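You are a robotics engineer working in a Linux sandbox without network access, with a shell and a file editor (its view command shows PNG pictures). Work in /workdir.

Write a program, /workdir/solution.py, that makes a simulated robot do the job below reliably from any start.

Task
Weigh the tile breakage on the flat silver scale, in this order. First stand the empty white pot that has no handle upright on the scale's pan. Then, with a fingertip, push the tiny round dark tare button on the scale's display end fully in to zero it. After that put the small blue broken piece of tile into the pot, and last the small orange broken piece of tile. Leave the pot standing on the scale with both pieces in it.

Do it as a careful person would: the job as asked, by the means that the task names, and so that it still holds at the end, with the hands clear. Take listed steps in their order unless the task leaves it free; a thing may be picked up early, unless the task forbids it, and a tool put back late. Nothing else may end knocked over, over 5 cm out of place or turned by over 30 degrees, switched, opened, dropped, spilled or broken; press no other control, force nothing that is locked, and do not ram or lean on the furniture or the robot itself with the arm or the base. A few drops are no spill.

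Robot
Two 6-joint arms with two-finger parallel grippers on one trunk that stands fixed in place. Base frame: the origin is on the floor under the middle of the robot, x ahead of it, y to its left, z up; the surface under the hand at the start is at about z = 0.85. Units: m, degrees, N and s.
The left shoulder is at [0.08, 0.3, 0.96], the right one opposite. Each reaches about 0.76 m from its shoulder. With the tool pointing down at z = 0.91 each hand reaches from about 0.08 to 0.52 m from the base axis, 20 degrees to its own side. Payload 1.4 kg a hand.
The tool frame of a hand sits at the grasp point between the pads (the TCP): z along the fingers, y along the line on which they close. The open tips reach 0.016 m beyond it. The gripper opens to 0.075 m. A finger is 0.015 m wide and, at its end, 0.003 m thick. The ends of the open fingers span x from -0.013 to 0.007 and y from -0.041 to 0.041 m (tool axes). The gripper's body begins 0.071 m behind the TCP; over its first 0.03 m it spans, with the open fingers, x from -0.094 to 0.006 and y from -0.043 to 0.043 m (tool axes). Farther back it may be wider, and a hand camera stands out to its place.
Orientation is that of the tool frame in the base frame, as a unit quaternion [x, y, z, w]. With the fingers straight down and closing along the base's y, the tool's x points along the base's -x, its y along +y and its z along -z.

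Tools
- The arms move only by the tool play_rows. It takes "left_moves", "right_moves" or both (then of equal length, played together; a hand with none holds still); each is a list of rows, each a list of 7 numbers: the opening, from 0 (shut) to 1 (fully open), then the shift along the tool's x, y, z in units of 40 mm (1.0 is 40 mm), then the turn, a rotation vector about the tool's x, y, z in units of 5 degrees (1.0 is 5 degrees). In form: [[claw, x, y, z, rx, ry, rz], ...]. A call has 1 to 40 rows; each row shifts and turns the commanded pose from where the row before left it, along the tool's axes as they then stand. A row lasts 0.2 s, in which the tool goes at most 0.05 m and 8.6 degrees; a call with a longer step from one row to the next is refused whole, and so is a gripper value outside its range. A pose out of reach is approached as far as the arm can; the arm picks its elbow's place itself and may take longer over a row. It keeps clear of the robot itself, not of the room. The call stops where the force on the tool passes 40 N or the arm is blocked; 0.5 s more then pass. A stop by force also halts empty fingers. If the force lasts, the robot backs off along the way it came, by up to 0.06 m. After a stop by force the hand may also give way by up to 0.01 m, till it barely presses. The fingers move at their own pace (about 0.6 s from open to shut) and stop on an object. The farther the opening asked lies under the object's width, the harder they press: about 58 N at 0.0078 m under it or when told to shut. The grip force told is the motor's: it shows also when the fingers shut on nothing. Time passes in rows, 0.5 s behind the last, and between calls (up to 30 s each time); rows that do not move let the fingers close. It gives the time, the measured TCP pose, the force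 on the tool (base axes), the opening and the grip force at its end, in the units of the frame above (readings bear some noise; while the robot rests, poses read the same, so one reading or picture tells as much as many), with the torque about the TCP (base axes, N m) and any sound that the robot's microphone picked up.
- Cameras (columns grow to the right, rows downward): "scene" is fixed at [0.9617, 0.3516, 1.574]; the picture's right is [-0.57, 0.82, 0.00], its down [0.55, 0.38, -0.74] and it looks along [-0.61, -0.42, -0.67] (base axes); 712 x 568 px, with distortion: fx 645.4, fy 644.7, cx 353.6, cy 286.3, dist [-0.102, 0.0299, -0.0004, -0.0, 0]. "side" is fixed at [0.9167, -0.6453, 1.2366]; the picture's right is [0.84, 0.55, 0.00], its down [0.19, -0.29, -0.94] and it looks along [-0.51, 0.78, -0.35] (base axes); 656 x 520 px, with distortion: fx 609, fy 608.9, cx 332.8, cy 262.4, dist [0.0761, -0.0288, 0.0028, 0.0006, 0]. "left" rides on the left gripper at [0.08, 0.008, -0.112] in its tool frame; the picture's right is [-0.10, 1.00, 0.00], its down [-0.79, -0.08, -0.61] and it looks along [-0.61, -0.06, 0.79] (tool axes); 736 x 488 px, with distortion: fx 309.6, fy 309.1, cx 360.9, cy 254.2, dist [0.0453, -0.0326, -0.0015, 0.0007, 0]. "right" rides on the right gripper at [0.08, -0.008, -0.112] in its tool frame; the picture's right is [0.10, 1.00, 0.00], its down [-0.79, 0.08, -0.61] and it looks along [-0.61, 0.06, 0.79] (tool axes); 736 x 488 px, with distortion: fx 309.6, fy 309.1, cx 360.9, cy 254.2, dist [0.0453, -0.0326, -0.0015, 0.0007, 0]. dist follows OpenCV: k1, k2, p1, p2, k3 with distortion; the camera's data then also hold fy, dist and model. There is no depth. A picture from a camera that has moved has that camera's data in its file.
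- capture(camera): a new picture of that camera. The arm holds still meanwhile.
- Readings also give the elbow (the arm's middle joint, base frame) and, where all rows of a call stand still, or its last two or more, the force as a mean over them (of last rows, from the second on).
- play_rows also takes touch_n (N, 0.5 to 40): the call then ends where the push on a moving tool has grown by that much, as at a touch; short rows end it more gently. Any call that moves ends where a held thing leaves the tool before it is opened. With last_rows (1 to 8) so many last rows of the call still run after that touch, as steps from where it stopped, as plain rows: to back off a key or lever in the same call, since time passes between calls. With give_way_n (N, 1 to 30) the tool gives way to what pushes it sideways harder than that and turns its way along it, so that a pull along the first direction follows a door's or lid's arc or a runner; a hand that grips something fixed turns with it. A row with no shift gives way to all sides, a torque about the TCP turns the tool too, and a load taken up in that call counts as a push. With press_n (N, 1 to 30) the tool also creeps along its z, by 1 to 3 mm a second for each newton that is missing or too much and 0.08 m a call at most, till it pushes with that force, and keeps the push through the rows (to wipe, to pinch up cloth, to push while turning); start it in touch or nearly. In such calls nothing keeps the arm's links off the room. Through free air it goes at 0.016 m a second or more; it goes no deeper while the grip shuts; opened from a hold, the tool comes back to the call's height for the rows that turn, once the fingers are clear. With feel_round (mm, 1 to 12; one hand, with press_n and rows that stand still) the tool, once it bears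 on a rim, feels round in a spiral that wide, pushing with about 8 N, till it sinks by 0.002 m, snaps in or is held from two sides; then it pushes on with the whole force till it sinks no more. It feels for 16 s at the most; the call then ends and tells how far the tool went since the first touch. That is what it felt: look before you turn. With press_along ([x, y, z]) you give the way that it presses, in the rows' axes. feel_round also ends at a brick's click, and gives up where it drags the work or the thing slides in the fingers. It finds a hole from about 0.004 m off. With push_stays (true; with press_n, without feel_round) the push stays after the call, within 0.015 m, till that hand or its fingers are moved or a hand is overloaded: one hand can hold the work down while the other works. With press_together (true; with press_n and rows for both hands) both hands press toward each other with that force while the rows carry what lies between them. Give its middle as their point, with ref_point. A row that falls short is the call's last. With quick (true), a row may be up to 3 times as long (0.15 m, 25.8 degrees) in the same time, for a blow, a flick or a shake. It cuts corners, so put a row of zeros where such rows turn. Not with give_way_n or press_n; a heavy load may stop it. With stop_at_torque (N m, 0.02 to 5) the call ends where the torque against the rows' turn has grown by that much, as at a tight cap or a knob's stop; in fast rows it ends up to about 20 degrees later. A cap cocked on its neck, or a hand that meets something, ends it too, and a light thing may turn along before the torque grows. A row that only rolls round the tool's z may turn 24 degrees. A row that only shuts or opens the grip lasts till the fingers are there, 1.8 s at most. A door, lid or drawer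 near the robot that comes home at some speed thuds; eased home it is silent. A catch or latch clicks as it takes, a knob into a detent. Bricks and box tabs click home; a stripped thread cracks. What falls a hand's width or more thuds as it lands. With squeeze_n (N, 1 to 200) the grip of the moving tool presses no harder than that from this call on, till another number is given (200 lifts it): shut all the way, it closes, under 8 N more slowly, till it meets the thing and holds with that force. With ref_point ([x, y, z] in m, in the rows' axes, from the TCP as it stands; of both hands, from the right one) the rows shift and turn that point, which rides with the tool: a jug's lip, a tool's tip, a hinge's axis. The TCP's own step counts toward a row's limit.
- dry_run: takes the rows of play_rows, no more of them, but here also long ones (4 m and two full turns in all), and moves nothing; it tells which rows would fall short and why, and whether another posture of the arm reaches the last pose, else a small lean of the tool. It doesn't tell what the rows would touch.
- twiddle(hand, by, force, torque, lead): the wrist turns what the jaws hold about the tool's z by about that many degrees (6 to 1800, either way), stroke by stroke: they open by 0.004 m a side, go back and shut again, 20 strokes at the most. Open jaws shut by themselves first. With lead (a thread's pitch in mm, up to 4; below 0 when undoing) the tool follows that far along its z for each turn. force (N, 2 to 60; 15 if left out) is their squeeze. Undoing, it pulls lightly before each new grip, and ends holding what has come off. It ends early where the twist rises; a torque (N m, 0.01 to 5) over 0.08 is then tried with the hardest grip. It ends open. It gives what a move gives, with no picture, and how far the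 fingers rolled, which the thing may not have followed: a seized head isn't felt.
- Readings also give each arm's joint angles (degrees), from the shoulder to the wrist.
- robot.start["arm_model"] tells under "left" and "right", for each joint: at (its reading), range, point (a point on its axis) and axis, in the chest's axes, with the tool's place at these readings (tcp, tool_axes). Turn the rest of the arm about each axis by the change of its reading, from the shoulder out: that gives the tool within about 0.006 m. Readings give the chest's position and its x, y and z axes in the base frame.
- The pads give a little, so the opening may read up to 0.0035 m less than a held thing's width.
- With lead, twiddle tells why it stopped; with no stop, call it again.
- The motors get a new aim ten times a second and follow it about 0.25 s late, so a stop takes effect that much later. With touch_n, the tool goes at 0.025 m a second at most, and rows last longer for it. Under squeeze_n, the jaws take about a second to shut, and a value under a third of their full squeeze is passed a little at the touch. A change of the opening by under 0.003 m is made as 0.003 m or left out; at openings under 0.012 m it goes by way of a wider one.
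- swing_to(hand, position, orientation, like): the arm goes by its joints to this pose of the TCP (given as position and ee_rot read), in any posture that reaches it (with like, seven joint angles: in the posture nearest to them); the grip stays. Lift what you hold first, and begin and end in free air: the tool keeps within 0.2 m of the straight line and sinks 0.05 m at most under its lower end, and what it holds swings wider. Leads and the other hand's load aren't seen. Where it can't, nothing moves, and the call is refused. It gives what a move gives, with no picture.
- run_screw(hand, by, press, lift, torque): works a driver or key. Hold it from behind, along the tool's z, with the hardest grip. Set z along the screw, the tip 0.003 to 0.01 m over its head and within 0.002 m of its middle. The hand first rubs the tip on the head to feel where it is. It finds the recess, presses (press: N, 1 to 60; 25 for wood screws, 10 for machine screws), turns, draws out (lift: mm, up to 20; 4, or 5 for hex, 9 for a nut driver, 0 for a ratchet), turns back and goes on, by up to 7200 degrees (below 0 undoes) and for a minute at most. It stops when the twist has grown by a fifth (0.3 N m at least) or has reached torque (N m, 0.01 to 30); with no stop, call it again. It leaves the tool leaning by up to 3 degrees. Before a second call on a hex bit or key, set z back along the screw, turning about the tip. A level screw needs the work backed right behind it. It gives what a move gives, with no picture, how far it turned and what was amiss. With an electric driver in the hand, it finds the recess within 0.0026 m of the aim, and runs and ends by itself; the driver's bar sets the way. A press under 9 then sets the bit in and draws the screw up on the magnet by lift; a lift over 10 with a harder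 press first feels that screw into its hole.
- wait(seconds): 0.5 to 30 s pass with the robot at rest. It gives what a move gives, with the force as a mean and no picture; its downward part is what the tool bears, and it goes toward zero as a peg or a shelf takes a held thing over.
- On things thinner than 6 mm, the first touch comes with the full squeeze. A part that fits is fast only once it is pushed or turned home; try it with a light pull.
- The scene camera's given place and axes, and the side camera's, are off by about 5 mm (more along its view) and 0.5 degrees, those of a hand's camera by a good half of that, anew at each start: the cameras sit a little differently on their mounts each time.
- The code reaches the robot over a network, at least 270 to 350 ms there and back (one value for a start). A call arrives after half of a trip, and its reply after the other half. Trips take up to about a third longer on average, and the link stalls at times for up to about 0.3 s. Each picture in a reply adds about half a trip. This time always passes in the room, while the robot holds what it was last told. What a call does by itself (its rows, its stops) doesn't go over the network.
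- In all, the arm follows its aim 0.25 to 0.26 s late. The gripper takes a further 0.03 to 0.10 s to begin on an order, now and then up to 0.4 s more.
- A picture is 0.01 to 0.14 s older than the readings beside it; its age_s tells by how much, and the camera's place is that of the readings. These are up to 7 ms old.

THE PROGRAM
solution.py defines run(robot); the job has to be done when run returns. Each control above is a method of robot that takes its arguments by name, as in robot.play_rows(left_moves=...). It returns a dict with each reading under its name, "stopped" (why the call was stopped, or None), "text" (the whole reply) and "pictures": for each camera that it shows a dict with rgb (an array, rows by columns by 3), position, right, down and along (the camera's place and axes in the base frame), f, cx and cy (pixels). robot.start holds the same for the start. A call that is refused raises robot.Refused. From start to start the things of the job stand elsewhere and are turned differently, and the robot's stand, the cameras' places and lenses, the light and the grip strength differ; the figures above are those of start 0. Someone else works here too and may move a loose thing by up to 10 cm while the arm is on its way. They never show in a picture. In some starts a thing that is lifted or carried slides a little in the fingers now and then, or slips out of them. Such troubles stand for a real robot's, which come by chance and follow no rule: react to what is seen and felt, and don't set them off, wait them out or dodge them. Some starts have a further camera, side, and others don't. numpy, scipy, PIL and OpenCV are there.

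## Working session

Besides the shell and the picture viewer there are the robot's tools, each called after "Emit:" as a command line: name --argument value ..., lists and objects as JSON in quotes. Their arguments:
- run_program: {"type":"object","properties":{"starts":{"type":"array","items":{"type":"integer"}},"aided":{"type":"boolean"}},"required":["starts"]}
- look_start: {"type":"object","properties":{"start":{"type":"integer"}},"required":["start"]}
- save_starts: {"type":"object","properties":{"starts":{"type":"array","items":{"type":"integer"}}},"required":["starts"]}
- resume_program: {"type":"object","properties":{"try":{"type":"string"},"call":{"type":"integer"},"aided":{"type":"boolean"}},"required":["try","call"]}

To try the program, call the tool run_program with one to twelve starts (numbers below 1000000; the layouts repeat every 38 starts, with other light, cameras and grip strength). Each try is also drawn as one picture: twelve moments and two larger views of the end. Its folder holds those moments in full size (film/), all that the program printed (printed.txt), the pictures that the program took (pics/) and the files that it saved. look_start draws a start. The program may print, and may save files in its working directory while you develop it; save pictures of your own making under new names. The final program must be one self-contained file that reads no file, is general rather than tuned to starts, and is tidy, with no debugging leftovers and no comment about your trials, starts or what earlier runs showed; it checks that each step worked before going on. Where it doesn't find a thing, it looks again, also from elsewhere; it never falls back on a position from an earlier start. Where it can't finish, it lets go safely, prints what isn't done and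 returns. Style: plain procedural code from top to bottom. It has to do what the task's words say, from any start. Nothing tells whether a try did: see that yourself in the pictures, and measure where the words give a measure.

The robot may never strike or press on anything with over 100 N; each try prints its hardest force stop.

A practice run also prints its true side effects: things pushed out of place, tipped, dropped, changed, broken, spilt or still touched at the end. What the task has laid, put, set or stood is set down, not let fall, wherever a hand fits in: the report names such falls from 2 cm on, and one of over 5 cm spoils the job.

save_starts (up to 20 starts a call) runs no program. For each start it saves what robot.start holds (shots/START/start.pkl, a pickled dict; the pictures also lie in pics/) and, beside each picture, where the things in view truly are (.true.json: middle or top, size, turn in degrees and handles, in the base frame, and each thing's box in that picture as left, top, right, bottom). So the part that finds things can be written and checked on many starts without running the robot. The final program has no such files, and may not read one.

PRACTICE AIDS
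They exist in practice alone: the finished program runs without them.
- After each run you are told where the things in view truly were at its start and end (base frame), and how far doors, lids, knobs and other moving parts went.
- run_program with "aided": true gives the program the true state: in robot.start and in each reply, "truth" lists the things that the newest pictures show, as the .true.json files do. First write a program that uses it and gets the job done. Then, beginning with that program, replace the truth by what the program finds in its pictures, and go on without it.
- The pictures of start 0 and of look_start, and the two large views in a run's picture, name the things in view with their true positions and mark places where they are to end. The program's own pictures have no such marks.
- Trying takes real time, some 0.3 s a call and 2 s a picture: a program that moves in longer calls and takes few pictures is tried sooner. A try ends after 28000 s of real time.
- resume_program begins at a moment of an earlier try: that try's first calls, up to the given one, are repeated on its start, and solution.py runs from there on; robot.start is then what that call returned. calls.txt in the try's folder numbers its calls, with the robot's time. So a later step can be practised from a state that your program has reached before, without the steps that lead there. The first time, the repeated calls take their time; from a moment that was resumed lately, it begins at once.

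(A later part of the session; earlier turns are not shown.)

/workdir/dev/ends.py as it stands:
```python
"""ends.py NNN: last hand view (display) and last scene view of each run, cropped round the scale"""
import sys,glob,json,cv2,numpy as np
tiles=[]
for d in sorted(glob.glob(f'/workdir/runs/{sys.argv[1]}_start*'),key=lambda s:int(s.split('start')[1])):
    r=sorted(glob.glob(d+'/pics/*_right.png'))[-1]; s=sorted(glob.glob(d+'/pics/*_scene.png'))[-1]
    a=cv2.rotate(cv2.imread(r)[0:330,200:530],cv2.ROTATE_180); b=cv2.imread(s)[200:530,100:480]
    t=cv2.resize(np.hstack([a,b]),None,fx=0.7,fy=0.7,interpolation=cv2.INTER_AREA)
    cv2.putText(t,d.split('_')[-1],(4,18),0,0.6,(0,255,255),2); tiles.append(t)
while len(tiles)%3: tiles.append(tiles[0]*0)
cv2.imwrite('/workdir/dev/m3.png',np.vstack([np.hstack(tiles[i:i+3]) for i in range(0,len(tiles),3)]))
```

Emit:
run_program --starts '[304,305,306,307,308,309,310,311,312,313,314,315]' --aided false

```text
start 304: the program ran to its end; ended at 233 s after 124 calls; force stops 0; side effects: none; picture: runs/022_start304/film.png
truly, at the start (base frame, m): mixing pot middle [0.544, 0.225, 0.908], turned -106.0 degrees; kitchen scale pan top [0.558, -0.05, 0.868], turned -90.0 degrees; kitchen scale tare button middle [0.454, -0.105, 0.869], slid to -0.0 (shut 0.0, open 0.002); broken tile piece middle [0.48, -0.191, 0.859], turned -13.0 degrees; broken tile piece middle [0.593, -0.26, 0.859], turned 11.0 degrees; kitchen scale middle [0.54, -0.05, 0.859], turned -90.0 degrees; tool drawer middle [0.638, 0.475, 0.698], slid to 0.0 (shut 0.0, open 0.36); sanding block middle [0.75, -0.37, 0.865], turned -5.0 degrees; cloth drawer middle [0.638, -0.07, 0.698], slid to 0.0 (shut 0.0, open 0.36); sample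 drawer middle [0.638, -0.54, 0.698], slid to 0.0 (shut 0.0, open 0.36); hand mould middle [0.79, 0.32, 0.867], turned -90.0 degrees; sponge middle [0.74, -0.5, 0.866]; flower tile middle [0.77, -0.15, 0.859], turned -92.0 degrees; ring stencil middle [0.78, 0.1, 0.883], turned -86.0 degrees; paint brush middle [0.57, -0.7, 0.858], turned -85.0 degrees; unpressed blue-faced cake middle [0.77, 0.55, 0.863], turned -87.0 degrees
truly, at the end (base frame, m): mixing pot middle [0.562, -0.047, 0.926], turned -134.0 degrees; kitchen scale tare button middle [0.454, -0.105, 0.869], slid to -0.0 (shut 0.0, open 0.002); broken tile piece middle [0.562, -0.047, 0.899], turned 30.0 degrees; paint brush middle [0.57, -0.7, 0.858], turned -85.0 degrees
truly, parts that move: kitchen scale tare button slides from 0 (shut) to 2 (open) mm: -0 at the start, -0 to 2 on the way, -0 at the end; tool drawer slides from 0 (shut) to 360 (open) mm: 0 at the start, 0 to 0 on the way, 0 at the end; cloth drawer slides from 0 (shut) to 360 (open) mm: 0 at the start, 0 to 0 on the way, 0 at the end; sample drawer slides from 0 (shut) to 360 (open) mm: 0 at the start, 0 to 0 on the way, 0 at the end

start 305: the program ran to its end; ended at 250 s after 126 calls; force stops 0; side effects: none; picture: runs/022_start305/film.png
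truly, at the start (base frame, m): mixing pot middle [0.436, 0.169, 0.908], turned 175.0 degrees; kitchen scale pan top [0.508, 0.0, 0.868], turned -90.0 degrees; kitchen scale tare button middle [0.404, -0.055, 0.869], slid to -0.0 (shut 0.0, open 0.002); broken tile piece middle [0.457, -0.193, 0.859], turned 25.0 degrees; broken tile piece middle [0.558, -0.257, 0.859], turned 27.0 degrees; sanding block middle [0.7, -0.32, 0.865], turned -5.0 degrees; kitchen scale middle [0.49, 0.0, 0.859], turned -90.0 degrees; sample drawer middle [0.588, -0.49, 0.698], slid to 0.0 (shut 0.0, open 0.36); sponge middle [0.69, -0.45, 0.866]; hand mould middle [0.74, 0.37, 0.867], turned -90.0 degrees; tool drawer middle [0.588, 0.525, 0.698], slid to 0.0 (shut 0.0, open 0.36); ring stencil middle [0.73, 0.15, 0.883], turned -86.0 degrees; paint brush middle [0.52, -0.65, 0.858], turned -85.0 degrees; flower tile middle [0.72, -0.1, 0.859], turned -92.0 degrees; cloth drawer middle [0.588, -0.02, 0.698], slid to 0.0 (shut 0.0, open 0.36); unpressed blue-faced cake middle [0.72, 0.6, 0.863], turned -87.0 degrees
truly, at the end (base frame, m): mixing pot middle [0.508, 0.001, 0.926], turned 157.0 degrees; kitchen scale pan top [0.508, 0.0, 0.868], turned -90.0 degrees; kitchen scale tare button middle [0.404, -0.055, 0.869], slid to -0.0 (shut 0.0, open 0.002); broken tile piece middle [0.506, 0.002, 0.881], turned 31.0 degrees; broken tile piece middle [0.514, 0.013, 0.899], turned 15.0 degrees; paint brush middle [0.52, -0.65, 0.858], turned -85.0 degrees
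truly, parts that move: kitchen scale tare button slides from 0 (shut) to 2 (open) mm: -0 at the start, -0 to 2 on the way, -0 at the end; sample drawer slides from 0 (shut) to 360 (open) mm: 0 at the start, 0 to 0 on the way, 0 at the end; tool drawer slides from 0 (shut) to 360 (open) mm: 0 at the start, 0 to 0 on the way, 0 at the end; cloth drawer slides from 0 (shut) to 360 (open) mm: 0 at the start, 0 to 0 on the way, 0 at the end

start 306: the program ran to its end; ended at 227 s after 119 calls; force stops 0; side effects: none; picture: runs/022_start306/film.png
truly, at the start (base frame, m): mixing pot middle [0.503, 0.111, 0.908], turned -128.0 degrees; kitchen scale pan top [0.508, -0.1, 0.868], turned -90.0 degrees; kitchen scale tare button middle [0.404, -0.155, 0.869], slid to -0.0 (shut 0.0, open 0.002); broken tile piece middle [0.428, -0.254, 0.859], turned -174.0 degrees; broken tile piece middle [0.547, -0.306, 0.859], turned -107.0 degrees; kitchen scale middle [0.49, -0.1, 0.859], turned -90.0 degrees; tool drawer middle [0.588, 0.425, 0.698], slid to 0.0 (shut 0.0, open 0.36); cloth drawer middle [0.588, -0.12, 0.698], slid to 0.0 (shut 0.0, open 0.36); sanding block middle [0.7, -0.42, 0.865], turned -5.0 degrees; flower tile middle [0.72, -0.2, 0.859], turned -92.0 degrees; hand mould middle [0.74, 0.27, 0.867], turned -90.0 degrees; unpressed blue-faced cake middle [0.72, 0.5, 0.863], turned -87.0 degrees; sponge middle [0.69, -0.55, 0.866]; sample drawer middle [0.588, -0.59, 0.698], slid to 0.0 (shut 0.0, open 0.36); ring stencil middle [0.73, 0.05, 0.883], turned -86.0 degrees
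truly, at the end (base frame, m): mixing pot middle [0.514, -0.097, 0.926], turned -154.0 degrees; kitchen scale pan top [0.508, -0.1, 0.868], turned -90.0 degrees; kitchen scale tare button middle [0.404, -0.155, 0.869], slid to -0.0 (shut 0.0, open 0.002); broken tile piece middle [0.509, -0.107, 0.899], turned -173.0 degrees; paint brush middle [0.52, -0.75, 0.858], turned -85.0 degrees
truly, parts that move: kitchen scale tare button slides from 0 (shut) to 2 (open) mm: -0 at the start, -0 to 2 on the way, -0 at the end; tool drawer slides from 0 (shut) to 360 (open) mm: 0 at the start, 0 to 0 on the way, 0 at the end; cloth drawer slides from 0 (shut) to 360 (open) mm: 0 at the start, 0 to 0 on the way, 0 at the end; sample drawer slides from 0 (shut) to 360 (open) mm: 0 at the start, 0 to 0 on the way, 0 at the end

start 307: the program ran to its end; ended at 300 s after 168 calls; force stops 0; side effects: none; picture: runs/022_start307/film.png
truly, at the start (base frame, m): mixing pot middle [0.492, 0.274, 0.908], turned -171.0 degrees; kitchen scale pan top [0.558, -0.05, 0.868], turned -90.0 degrees; kitchen scale tare button middle [0.454, -0.105, 0.869], slid to -0.0 (shut 0.0, open 0.002); broken tile piece middle [0.481, -0.265, 0.859], turned 96.0 degrees; broken tile piece middle [0.572, -0.355, 0.859], turned -16.0 degrees; kitchen scale middle [0.54, -0.05, 0.859], turned -90.0 degrees; sanding block middle [0.75, -0.37, 0.865], turned -5.0 degrees; cloth drawer middle [0.638, -0.07, 0.698], slid to 0.0 (shut 0.0, open 0.36); sample drawer middle [0.638, -0.54, 0.698], slid to 0.0 (shut 0.0, open 0.36); sponge middle [0.74, -0.5, 0.866]; flower tile middle [0.77, -0.15, 0.859], turned -92.0 degrees; tool drawer middle [0.638, 0.475, 0.698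], slid to 0.0 (shut 0.0, open 0.36); paint brush middle [0.57, -0.7, 0.858], turned -85.0 degrees
truly, at the end (base frame, m): mixing pot middle [0.569, -0.044, 0.926], turned 153.0 degrees; kitchen scale tare button middle [0.454, -0.105, 0.869], slid to -0.0 (shut 0.0, open 0.002); broken tile piece middle [0.572, -0.047, 0.881], turned -167.0 degrees; broken tile piece middle [0.572, -0.04, 0.899], turned 32.0 degrees; paint brush middle [0.57, -0.7, 0.858], turned -85.0 degrees
truly, parts that move: kitchen scale tare button slides from 0 (shut) to 2 (open) mm: -0 at the start, -0 to 2 on the way, -0 at the end; cloth drawer slides from 0 (shut) to 360 (open) mm: 0 at the start, 0 to 0 on the way, 0 at the end; sample drawer slides from 0 (shut) to 360 (open) mm: 0 at the start, 0 to 0 on the way, 0 at the end; tool drawer slides from 0 (shut) to 360 (open) mm: 0 at the start, 0 to 0 on the way, 0 at the end
Setback: the pot is no longer where it was

start 308: the program ran to its end; ended at 252 s after 136 calls; force stops 0; side effects: none; picture: runs/022_start308/film.png
truly, at the start (base frame, m): mixing pot middle [0.516, 0.225, 0.908], turned 84.0 degrees; kitchen scale pan top [0.558, 0.0, 0.868], turned -90.0 degrees; kitchen scale tare button middle [0.454, -0.055, 0.869], slid to -0.0 (shut 0.0, open 0.002); broken tile piece middle [0.463, -0.155, 0.859], turned 10.0 degrees; broken tile piece middle [0.631, -0.169, 0.859], turned 74.0 degrees; kitchen scale middle [0.54, 0.0, 0.859], turned -90.0 degrees; sanding block middle [0.75, -0.32, 0.865], turned -5.0 degrees; sample drawer middle [0.638, -0.49, 0.698], slid to 0.0 (shut 0.0, open 0.36); sponge middle [0.74, -0.45, 0.866]; paint brush middle [0.57, -0.65, 0.858],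 turned -85.0 degrees; cloth drawer middle [0.638, -0.02, 0.698], slid to 0.0 (shut 0.0, open 0.36); flower tile middle [0.77, -0.1, 0.859], turned -92.0 degrees; tool drawer middle [0.638, 0.525, 0.698], slid to 0.0 (shut 0.0, open 0.36)
truly, at the end (base frame, m): mixing pot middle [0.567, 0.005, 0.926], turned 65.0 degrees; kitchen scale pan top [0.558, 0.0, 0.868], turned -90.0 degrees; broken tile piece middle [0.553, 0.009, 0.899], turned 87.0 degrees; paint brush middle [0.57, -0.65, 0.858], turned -85.0 degrees
truly, parts that move: kitchen scale tare button slides from 0 (shut) to 2 (open) mm: -0 at the start, -0 to 2 on the way, -0 at the end; sample drawer slides from 0 (shut) to 360 (open) mm: 0 at the start, 0 to 0 on the way, 0 at the end; cloth drawer slides from 0 (shut) to 360 (open) mm: 0 at the start, 0 to 0 on the way, 0 at the end; tool drawer slides from 0 (shut) to 360 (open) mm: 0 at the start, 0 to 0 on the way, 0 at the end

start 309: the program ran to its end; ended at 314 s after 167 calls; force stops 0; side effects: none; picture: runs/022_start309/film.png
truly, at the start (base frame, m): mixing pot middle [0.528, 0.134, 0.908], turned 145.0 degrees; kitchen scale pan top [0.508, -0.1, 0.868], turned -90.0 degrees; kitchen scale tare button middle [0.404, -0.155, 0.869], slid to -0.0 (shut 0.0, open 0.002); broken tile piece middle [0.368, -0.271, 0.859], turned 89.0 degrees; broken tile piece middle [0.501, -0.338, 0.859], turned -39.0 degrees; kitchen scale middle [0.49, -0.1, 0.859], turned -90.0 degrees; tool drawer middle [0.588, 0.425, 0.698], slid to 0.0 (shut 0.0, open 0.36); cloth drawer middle [0.588, -0.12, 0.698], slid to 0.0 (shut 0.0, open 0.36); sanding block middle [0.7, -0.42, 0.865], turned -5.0 degrees; flower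 tile middle [0.72, -0.2, 0.859], turned -92.0 degrees; hand mould middle [0.74, 0.27, 0.867], turned -90.0 degrees; unpressed blue-faced cake middle [0.72, 0.5, 0.863], turned -87.0 degrees; sponge middle [0.69, -0.55, 0.866]; sample drawer middle [0.588, -0.59, 0.698], slid to 0.0 (shut 0.0, open 0.36); ring stencil middle [0.73, 0.05, 0.883], turned -86.0 degrees
truly, at the end (base frame, m): mixing pot middle [0.519, -0.092, 0.926], turned 126.0 degrees; kitchen scale pan top [0.508, -0.1, 0.868], turned -90.0 degrees; kitchen scale tare button middle [0.404, -0.155, 0.869], slid to -0.0 (shut 0.0, open 0.002); broken tile piece middle [0.514, -0.09, 0.881], turned 23.0 degrees; broken tile piece middle [0.525, -0.09, 0.899], turned 23.0 degrees; paint brush middle [0.52, -0.75, 0.858], turned -85.0 degrees
truly, parts that move: kitchen scale tare button slides from 0 (shut) to 2 (open) mm: -0 at the start, -0 to 2 on the way, -0 at the end; tool drawer slides from 0 (shut) to 360 (open) mm: 0 at the start, 0 to 0 on the way, 0 at the end; cloth drawer slides from 0 (shut) to 360 (open) mm: 0 at the start, 0 to 0 on the way, 0 at the end; sample drawer slides from 0 (shut) to 360 (open) mm: 0 at the start, 0 to 0 on the way, 0 at the end
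Setback: the pot is no longer where it was

start 310: the program ran to its end; ended at 244 s after 130 calls; force stops 0; side effects: none; picture: runs/022_start310/film.png
truly, at the start (base frame, m): mixing pot middle [0.505, 0.212, 0.908], turned 117.0 degrees; kitchen scale pan top [0.558, -0.05, 0.868], turned -90.0 degrees; kitchen scale tare button middle [0.454, -0.105, 0.869], slid to -0.0 (shut 0.0, open 0.002); broken tile piece middle [0.456, -0.21, 0.859], turned 144.0 degrees; broken tile piece middle [0.587, -0.287, 0.859], turned -74.0 degrees; kitchen scale middle [0.54, -0.05, 0.859], turned -90.0 degrees; sanding block middle [0.75, -0.37, 0.865], turned -5.0 degrees; cloth drawer middle [0.638, -0.07, 0.698], slid to 0.0 (shut 0.0, open 0.36); sample drawer middle [0.638, -0.54, 0.698], slid to 0.0 (shut 0.0, open 0.36); sponge middle [0.74, -0.5, 0.866]; flower tile middle [0.77, -0.15, 0.859], turned -92.0 degrees; tool drawer middle [0.638, 0.475, 0.698], slid to 0.0 (shut 0.0, open 0.36); paint brush middle [0.57, -0.7, 0.858], turned -85.0 degrees
truly, at the end (base frame, m): mixing pot middle [0.56, -0.048, 0.926], turned 84.0 degrees; kitchen scale pan top [0.558, -0.05, 0.868], turned -90.0 degrees; kitchen scale tare button middle [0.454, -0.105, 0.869], slid to -0.0 (shut 0.0, open 0.002); broken tile piece middle [0.557, -0.049, 0.899], turned 26.0 degrees; paint brush middle [0.57, -0.7, 0.858], turned -85.0 degrees
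truly, parts that move: kitchen scale tare button slides from 0 (shut) to 2 (open) mm: -0 at the start, -0 to 2 on the way, -0 at the end; cloth drawer slides from 0 (shut) to 360 (open) mm: 0 at the start, 0 to 0 on the way, 0 at the end; sample drawer slides from 0 (shut) to 360 (open) mm: 0 at the start, 0 to 0 on the way, 0 at the end; tool drawer slides from 0 (shut) to 360 (open) mm: 0 at the start, 0 to 0 on the way, 0 at the end

start 311: the program ran to its end; ended at 232 s after 126 calls; force stops 0; side effects: none; picture: runs/022_start311/film.png
truly, at the start (base frame, m): mixing pot middle [0.521, 0.167, 0.908], turned 4.0 degrees; kitchen scale pan top [0.558, -0.1, 0.868], turned -90.0 degrees; kitchen scale tare button middle [0.454, -0.155, 0.869], slid to -0.0 (shut 0.0, open 0.002); broken tile piece middle [0.512, -0.234, 0.859], turned 100.0 degrees; broken tile piece middle [0.654, -0.336, 0.859], turned 19.0 degrees; kitchen scale middle [0.54, -0.1, 0.859], turned -90.0 degrees; tool drawer middle [0.638, 0.425, 0.698], slid to 0.0 (shut 0.0, open 0.36); cloth drawer middle [0.638, -0.12, 0.698], slid to 0.0 (shut 0.0, open 0.36); sanding block middle [0.75, -0.42, 0.865], turned -5.0 degrees; flower tile middle [0.77, -0.2, 0.859], turned -92.0 degrees; hand mould middle [0.79, 0.27, 0.867], turned -90.0 degrees; sample drawer middle [0.638, -0.59, 0.698], slid to 0.0 (shut 0.0, open 0.36); unpressed blue-faced cake middle [0.77, 0.5, 0.863], turned -87.0 degrees; sponge middle [0.74, -0.55, 0.866]
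truly, at the end (base frame, m): mixing pot middle [0.562, -0.1, 0.926], turned -33.0 degrees; kitchen scale pan top [0.558, -0.1, 0.868], turned -90.0 degrees; kitchen scale tare button middle [0.454, -0.155, 0.869], slid to -0.0 (shut 0.0, open 0.002)
truly, parts that move: kitchen scale tare button slides from 0 (shut) to 2 (open) mm: -0 at the start, -0 to 2 on the way, -0 at the end; tool drawer slides from 0 (shut) to 360 (open) mm: 0 at the start, 0 to 0 on the way, 0 at the end; cloth drawer slides from 0 (shut) to 360 (open) mm: 0 at the start, 0 to 0 on the way, 0 at the end; sample drawer slides from 0 (shut) to 360 (open) mm: 0 at the start, 0 to 0 on the way, 0 at the end

start 312: the program ran to its end; ended at 224 s after 120 calls; force stops 0; side effects: none; picture: runs/022_start312/film.png
truly, at the start (base frame, m): mixing pot middle [0.515, 0.182, 0.908], turned -26.0 degrees; kitchen scale pan top [0.558, -0.1, 0.868], turned -90.0 degrees; kitchen scale tare button middle [0.454, -0.155, 0.869], slid to -0.0 (shut 0.0, open 0.002); broken tile piece middle [0.598, -0.261, 0.859], turned 17.0 degrees; broken tile piece middle [0.628, -0.349, 0.859], turned -137.0 degrees; kitchen scale middle [0.54, -0.1, 0.859], turned -90.0 degrees; tool drawer middle [0.638, 0.425, 0.698], slid to 0.0 (shut 0.0, open 0.36); cloth drawer middle [0.638, -0.12, 0.698], slid to 0.0 (shut 0.0, open 0.36); sanding block middle [0.75, -0.42, 0.865], turned -5.0 degrees; flower tile middle [0.77, -0.2, 0.859], turned -92.0 degrees; hand mould middle [0.79, 0.27, 0.867], turned -90.0 degrees; sample drawer middle [0.638, -0.59, 0.698], slid to 0.0 (shut 0.0, open 0.36); unpressed blue-faced cake middle [0.77, 0.5, 0.863], turned -87.0 degrees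; sponge middle [0.74, -0.55, 0.866]
truly, at the end (base frame, m): mixing pot middle [0.563, -0.101, 0.926], turned -73.0 degrees; kitchen scale pan top [0.558, -0.1, 0.868], turned -90.0 degrees; kitchen scale tare button middle [0.454, -0.155, 0.869], slid to -0.0 (shut 0.0, open 0.002); broken tile piece middle [0.558, -0.106, 0.899], turned -153.0 degrees
truly, parts that move: kitchen scale tare button slides from 0 (shut) to 2 (open) mm: -0 at the start, -0 to 2 on the way, -0 at the end; tool drawer slides from 0 (shut) to 360 (open) mm: 0 at the start, 0 to 0 on the way, 0 at the end; cloth drawer slides from 0 (shut) to 360 (open) mm: 0 at the start, 0 to 0 on the way, 0 at the end; sample drawer slides from 0 (shut) to 360 (open) mm: 0 at the start, 0 to 0 on the way, 0 at the end

start 313: the program ran to its end; ended at 223 s after 120 calls; force stops 0; side effects: none; picture: runs/022_start313/film.png
truly, at the start (base frame, m): mixing pot middle [0.468, 0.081, 0.908], turned 78.0 degrees; kitchen scale pan top [0.558, -0.1, 0.868], turned -90.0 degrees; kitchen scale tare button middle [0.454, -0.155, 0.869], slid to -0.0 (shut 0.0, open 0.002); broken tile piece middle [0.506, -0.339, 0.859], turned -76.0 degrees; broken tile piece middle [0.627, -0.364, 0.859], turned 151.0 degrees; kitchen scale middle [0.54, -0.1, 0.859], turned -90.0 degrees; tool drawer middle [0.638, 0.425, 0.698], slid to 0.0 (shut 0.0, open 0.36); cloth drawer middle [0.638, -0.12, 0.698], slid to 0.0 (shut 0.0, open 0.36); sanding block middle [0.75, -0.42, 0.865], turned -5.0 degrees; flower tile middle [0.77, -0.2, 0.859], turned -92.0 degrees; hand mould middle [0.79, 0.27, 0.867], turned -90.0 degrees; sample drawer middle [0.638, -0.59, 0.698],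 slid to 0.0 (shut 0.0, open 0.36); sponge middle [0.74, -0.55, 0.866]; unpressed blue-faced cake middle [0.77, 0.5, 0.863], turned -87.0 degrees
truly, at the end (base frame, m): mixing pot middle [0.565, -0.103, 0.926], turned 57.0 degrees; kitchen scale pan top [0.558, -0.1, 0.868], turned -90.0 degrees; kitchen scale tare button middle [0.454, -0.155, 0.869], slid to -0.0 (shut 0.0, open 0.002); broken tile piece middle [0.568, -0.099, 0.881], turned 31.0 degrees; broken tile piece middle [0.567, -0.115, 0.899], turned -156.0 degrees
truly, parts that move: kitchen scale tare button slides from 0 (shut) to 2 (open) mm: -0 at the start, -0 to 2 on the way, -0 at the end; tool drawer slides from 0 (shut) to 360 (open) mm: 0 at the start, 0 to 0 on the way, 0 at the end; cloth drawer slides from 0 (shut) to 360 (open) mm: 0 at the start, 0 to 0 on the way, 0 at the end; sample drawer slides from 0 (shut) to 360 (open) mm: 0 at the start, 0 to 0 on the way, 0 at the end

start 314: the program ran to its end; ended at 220 s after 116 calls; force stops 0; side effects: none; picture: runs/022_start314/film.png
truly, at the start (base frame, m): mixing pot middle [0.512, 0.234, 0.908], turned -153.0 degrees; kitchen scale pan top [0.558, -0.05, 0.868], turned -90.0 degrees; kitchen scale tare button middle [0.454, -0.105, 0.869], slid to -0.0 (shut 0.0, open 0.002); broken tile piece middle [0.44, -0.313, 0.859], turned 32.0 degrees; broken tile piece middle [0.527, -0.364, 0.859], turned 101.0 degrees; kitchen scale middle [0.54, -0.05, 0.859], turned -90.0 degrees; sanding block middle [0.75, -0.37, 0.865], turned -5.0 degrees; cloth drawer middle [0.638, -0.07, 0.698], slid to 0.0 (shut 0.0, open 0.36); sample drawer middle [0.638, -0.54, 0.698], slid to 0.0 (shut 0.0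, open 0.36); sponge middle [0.74, -0.5, 0.866]; flower tile middle [0.77, -0.15, 0.859], turned -92.0 degrees; tool drawer middle [0.638, 0.475, 0.698], slid to 0.0 (shut 0.0, open 0.36); paint brush middle [0.57, -0.7, 0.858], turned -85.0 degrees
truly, at the end (base frame, m): mixing pot middle [0.563, -0.046, 0.926], turned 172.0 degrees; kitchen scale tare button middle [0.454, -0.105, 0.869], slid to -0.0 (shut 0.0, open 0.002); paint brush middle [0.57, -0.7, 0.858], turned -85.0 degrees
truly, parts that move: kitchen scale tare button slides from 0 (shut) to 2 (open) mm: -0 at the start, -0 to 2 on the way, -0 at the end; cloth drawer slides from 0 (shut) to 360 (open) mm: 0 at the start, 0 to 0 on the way, 0 at the end; sample drawer slides from 0 (shut) to 360 (open) mm: 0 at the start, 0 to 0 on the way, 0 at the end; tool drawer slides from 0 (shut) to 360 (open) mm: 0 at the start, 0 to 0 on the way, 0 at the end

start 315: the program ran to its end; ended at 240 s after 132 calls; force stops 0; side effects: none; picture: runs/022_start315/film.png
truly, at the start (base frame, m): mixing pot middle [0.537, 0.141, 0.908], turned 13.0 degrees; kitchen scale pan top [0.508, -0.05, 0.868], turned -90.0 degrees; kitchen scale tare button middle [0.404, -0.105, 0.869], slid to -0.0 (shut 0.0, open 0.002); broken tile piece middle [0.398, -0.191, 0.859], turned 113.0 degrees; broken tile piece middle [0.449, -0.273, 0.859], turned 15.0 degrees; kitchen scale middle [0.49, -0.05, 0.859], turned -90.0 degrees; sanding block middle [0.7, -0.37, 0.865], turned -5.0 degrees; tool drawer middle [0.588, 0.475, 0.698], slid to 0.0 (shut 0.0, open 0.36); hand mould middle [0.74, 0.32, 0.867], turned -90.0 degrees; cloth drawer middle [0.588, -0.07, 0.698], slid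 to 0.0 (shut 0.0, open 0.36); sponge middle [0.69, -0.5, 0.866]; flower tile middle [0.72, -0.15, 0.859], turned -92.0 degrees; sample drawer middle [0.588, -0.54, 0.698], slid to 0.0 (shut 0.0, open 0.36); ring stencil middle [0.73, 0.1, 0.883], turned -86.0 degrees; unpressed blue-faced cake middle [0.72, 0.55, 0.863], turned -87.0 degrees; paint brush middle [0.52, -0.7, 0.858], turned -85.0 degrees
truly, at the end (base frame, m): mixing pot middle [0.509, -0.049, 0.926], turned -9.0 degrees; kitchen scale pan top [0.508, -0.05, 0.868], turned -90.0 degrees; kitchen scale tare button middle [0.404, -0.105, 0.869], slid to -0.0 (shut 0.0, open 0.002); broken tile piece middle [0.513, -0.046, 0.899], turned 44.0 degrees; paint brush middle [0.52, -0.7, 0.858], turned -85.0 degrees
truly, parts that move: kitchen scale tare button slides from 0 (shut) to 2 (open) mm: -0 at the start, -0 to 2 on the way, -0 at the end; tool drawer slides from 0 (shut) to 360 (open) mm: 0 at the start, 0 to 0 on the way, 0 at the end; cloth drawer slides from 0 (shut) to 360 (open) mm: 0 at the start, 0 to 0 on the way, 0 at the end; sample drawer slides from 0 (shut) to 360 (open) mm: 0 at the start, 0 to 0 on the way, 0 at the end
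```

```bash
cd /workdir && python3 dev/ends.py 022 && ls runs/022_start311 runs/022_start311/film | head -30; for d in runs/022_*; do echo $d $(cat $d/printed.txt | wc -l) $(grep -c -i thud $d/calls.txt); done
```

```text
runs/022_start311:
calls.txt
film
film.png
pics
printed.txt
solution.py

runs/022_start311/film:
00_0s.png
01_13s.png
02_53s.png
03_72s.png
04_84s.png
05_107s.png
06_121s.png
07_144s.png
08_162s.png
09_187s.png
10_210s.png
11_232s.png
runs/022_start304 0 0
runs/022_start305 0 0
runs/022_start306 0 0
runs/022_start307 1 0
runs/022_start308 0 0
runs/022_start309 1 0
runs/022_start310 0 0
runs/022_start311 0 0
runs/022_start312 0 0
runs/022_start313 0 0
runs/022_start314 0 0
runs/022_start315 0 0
```

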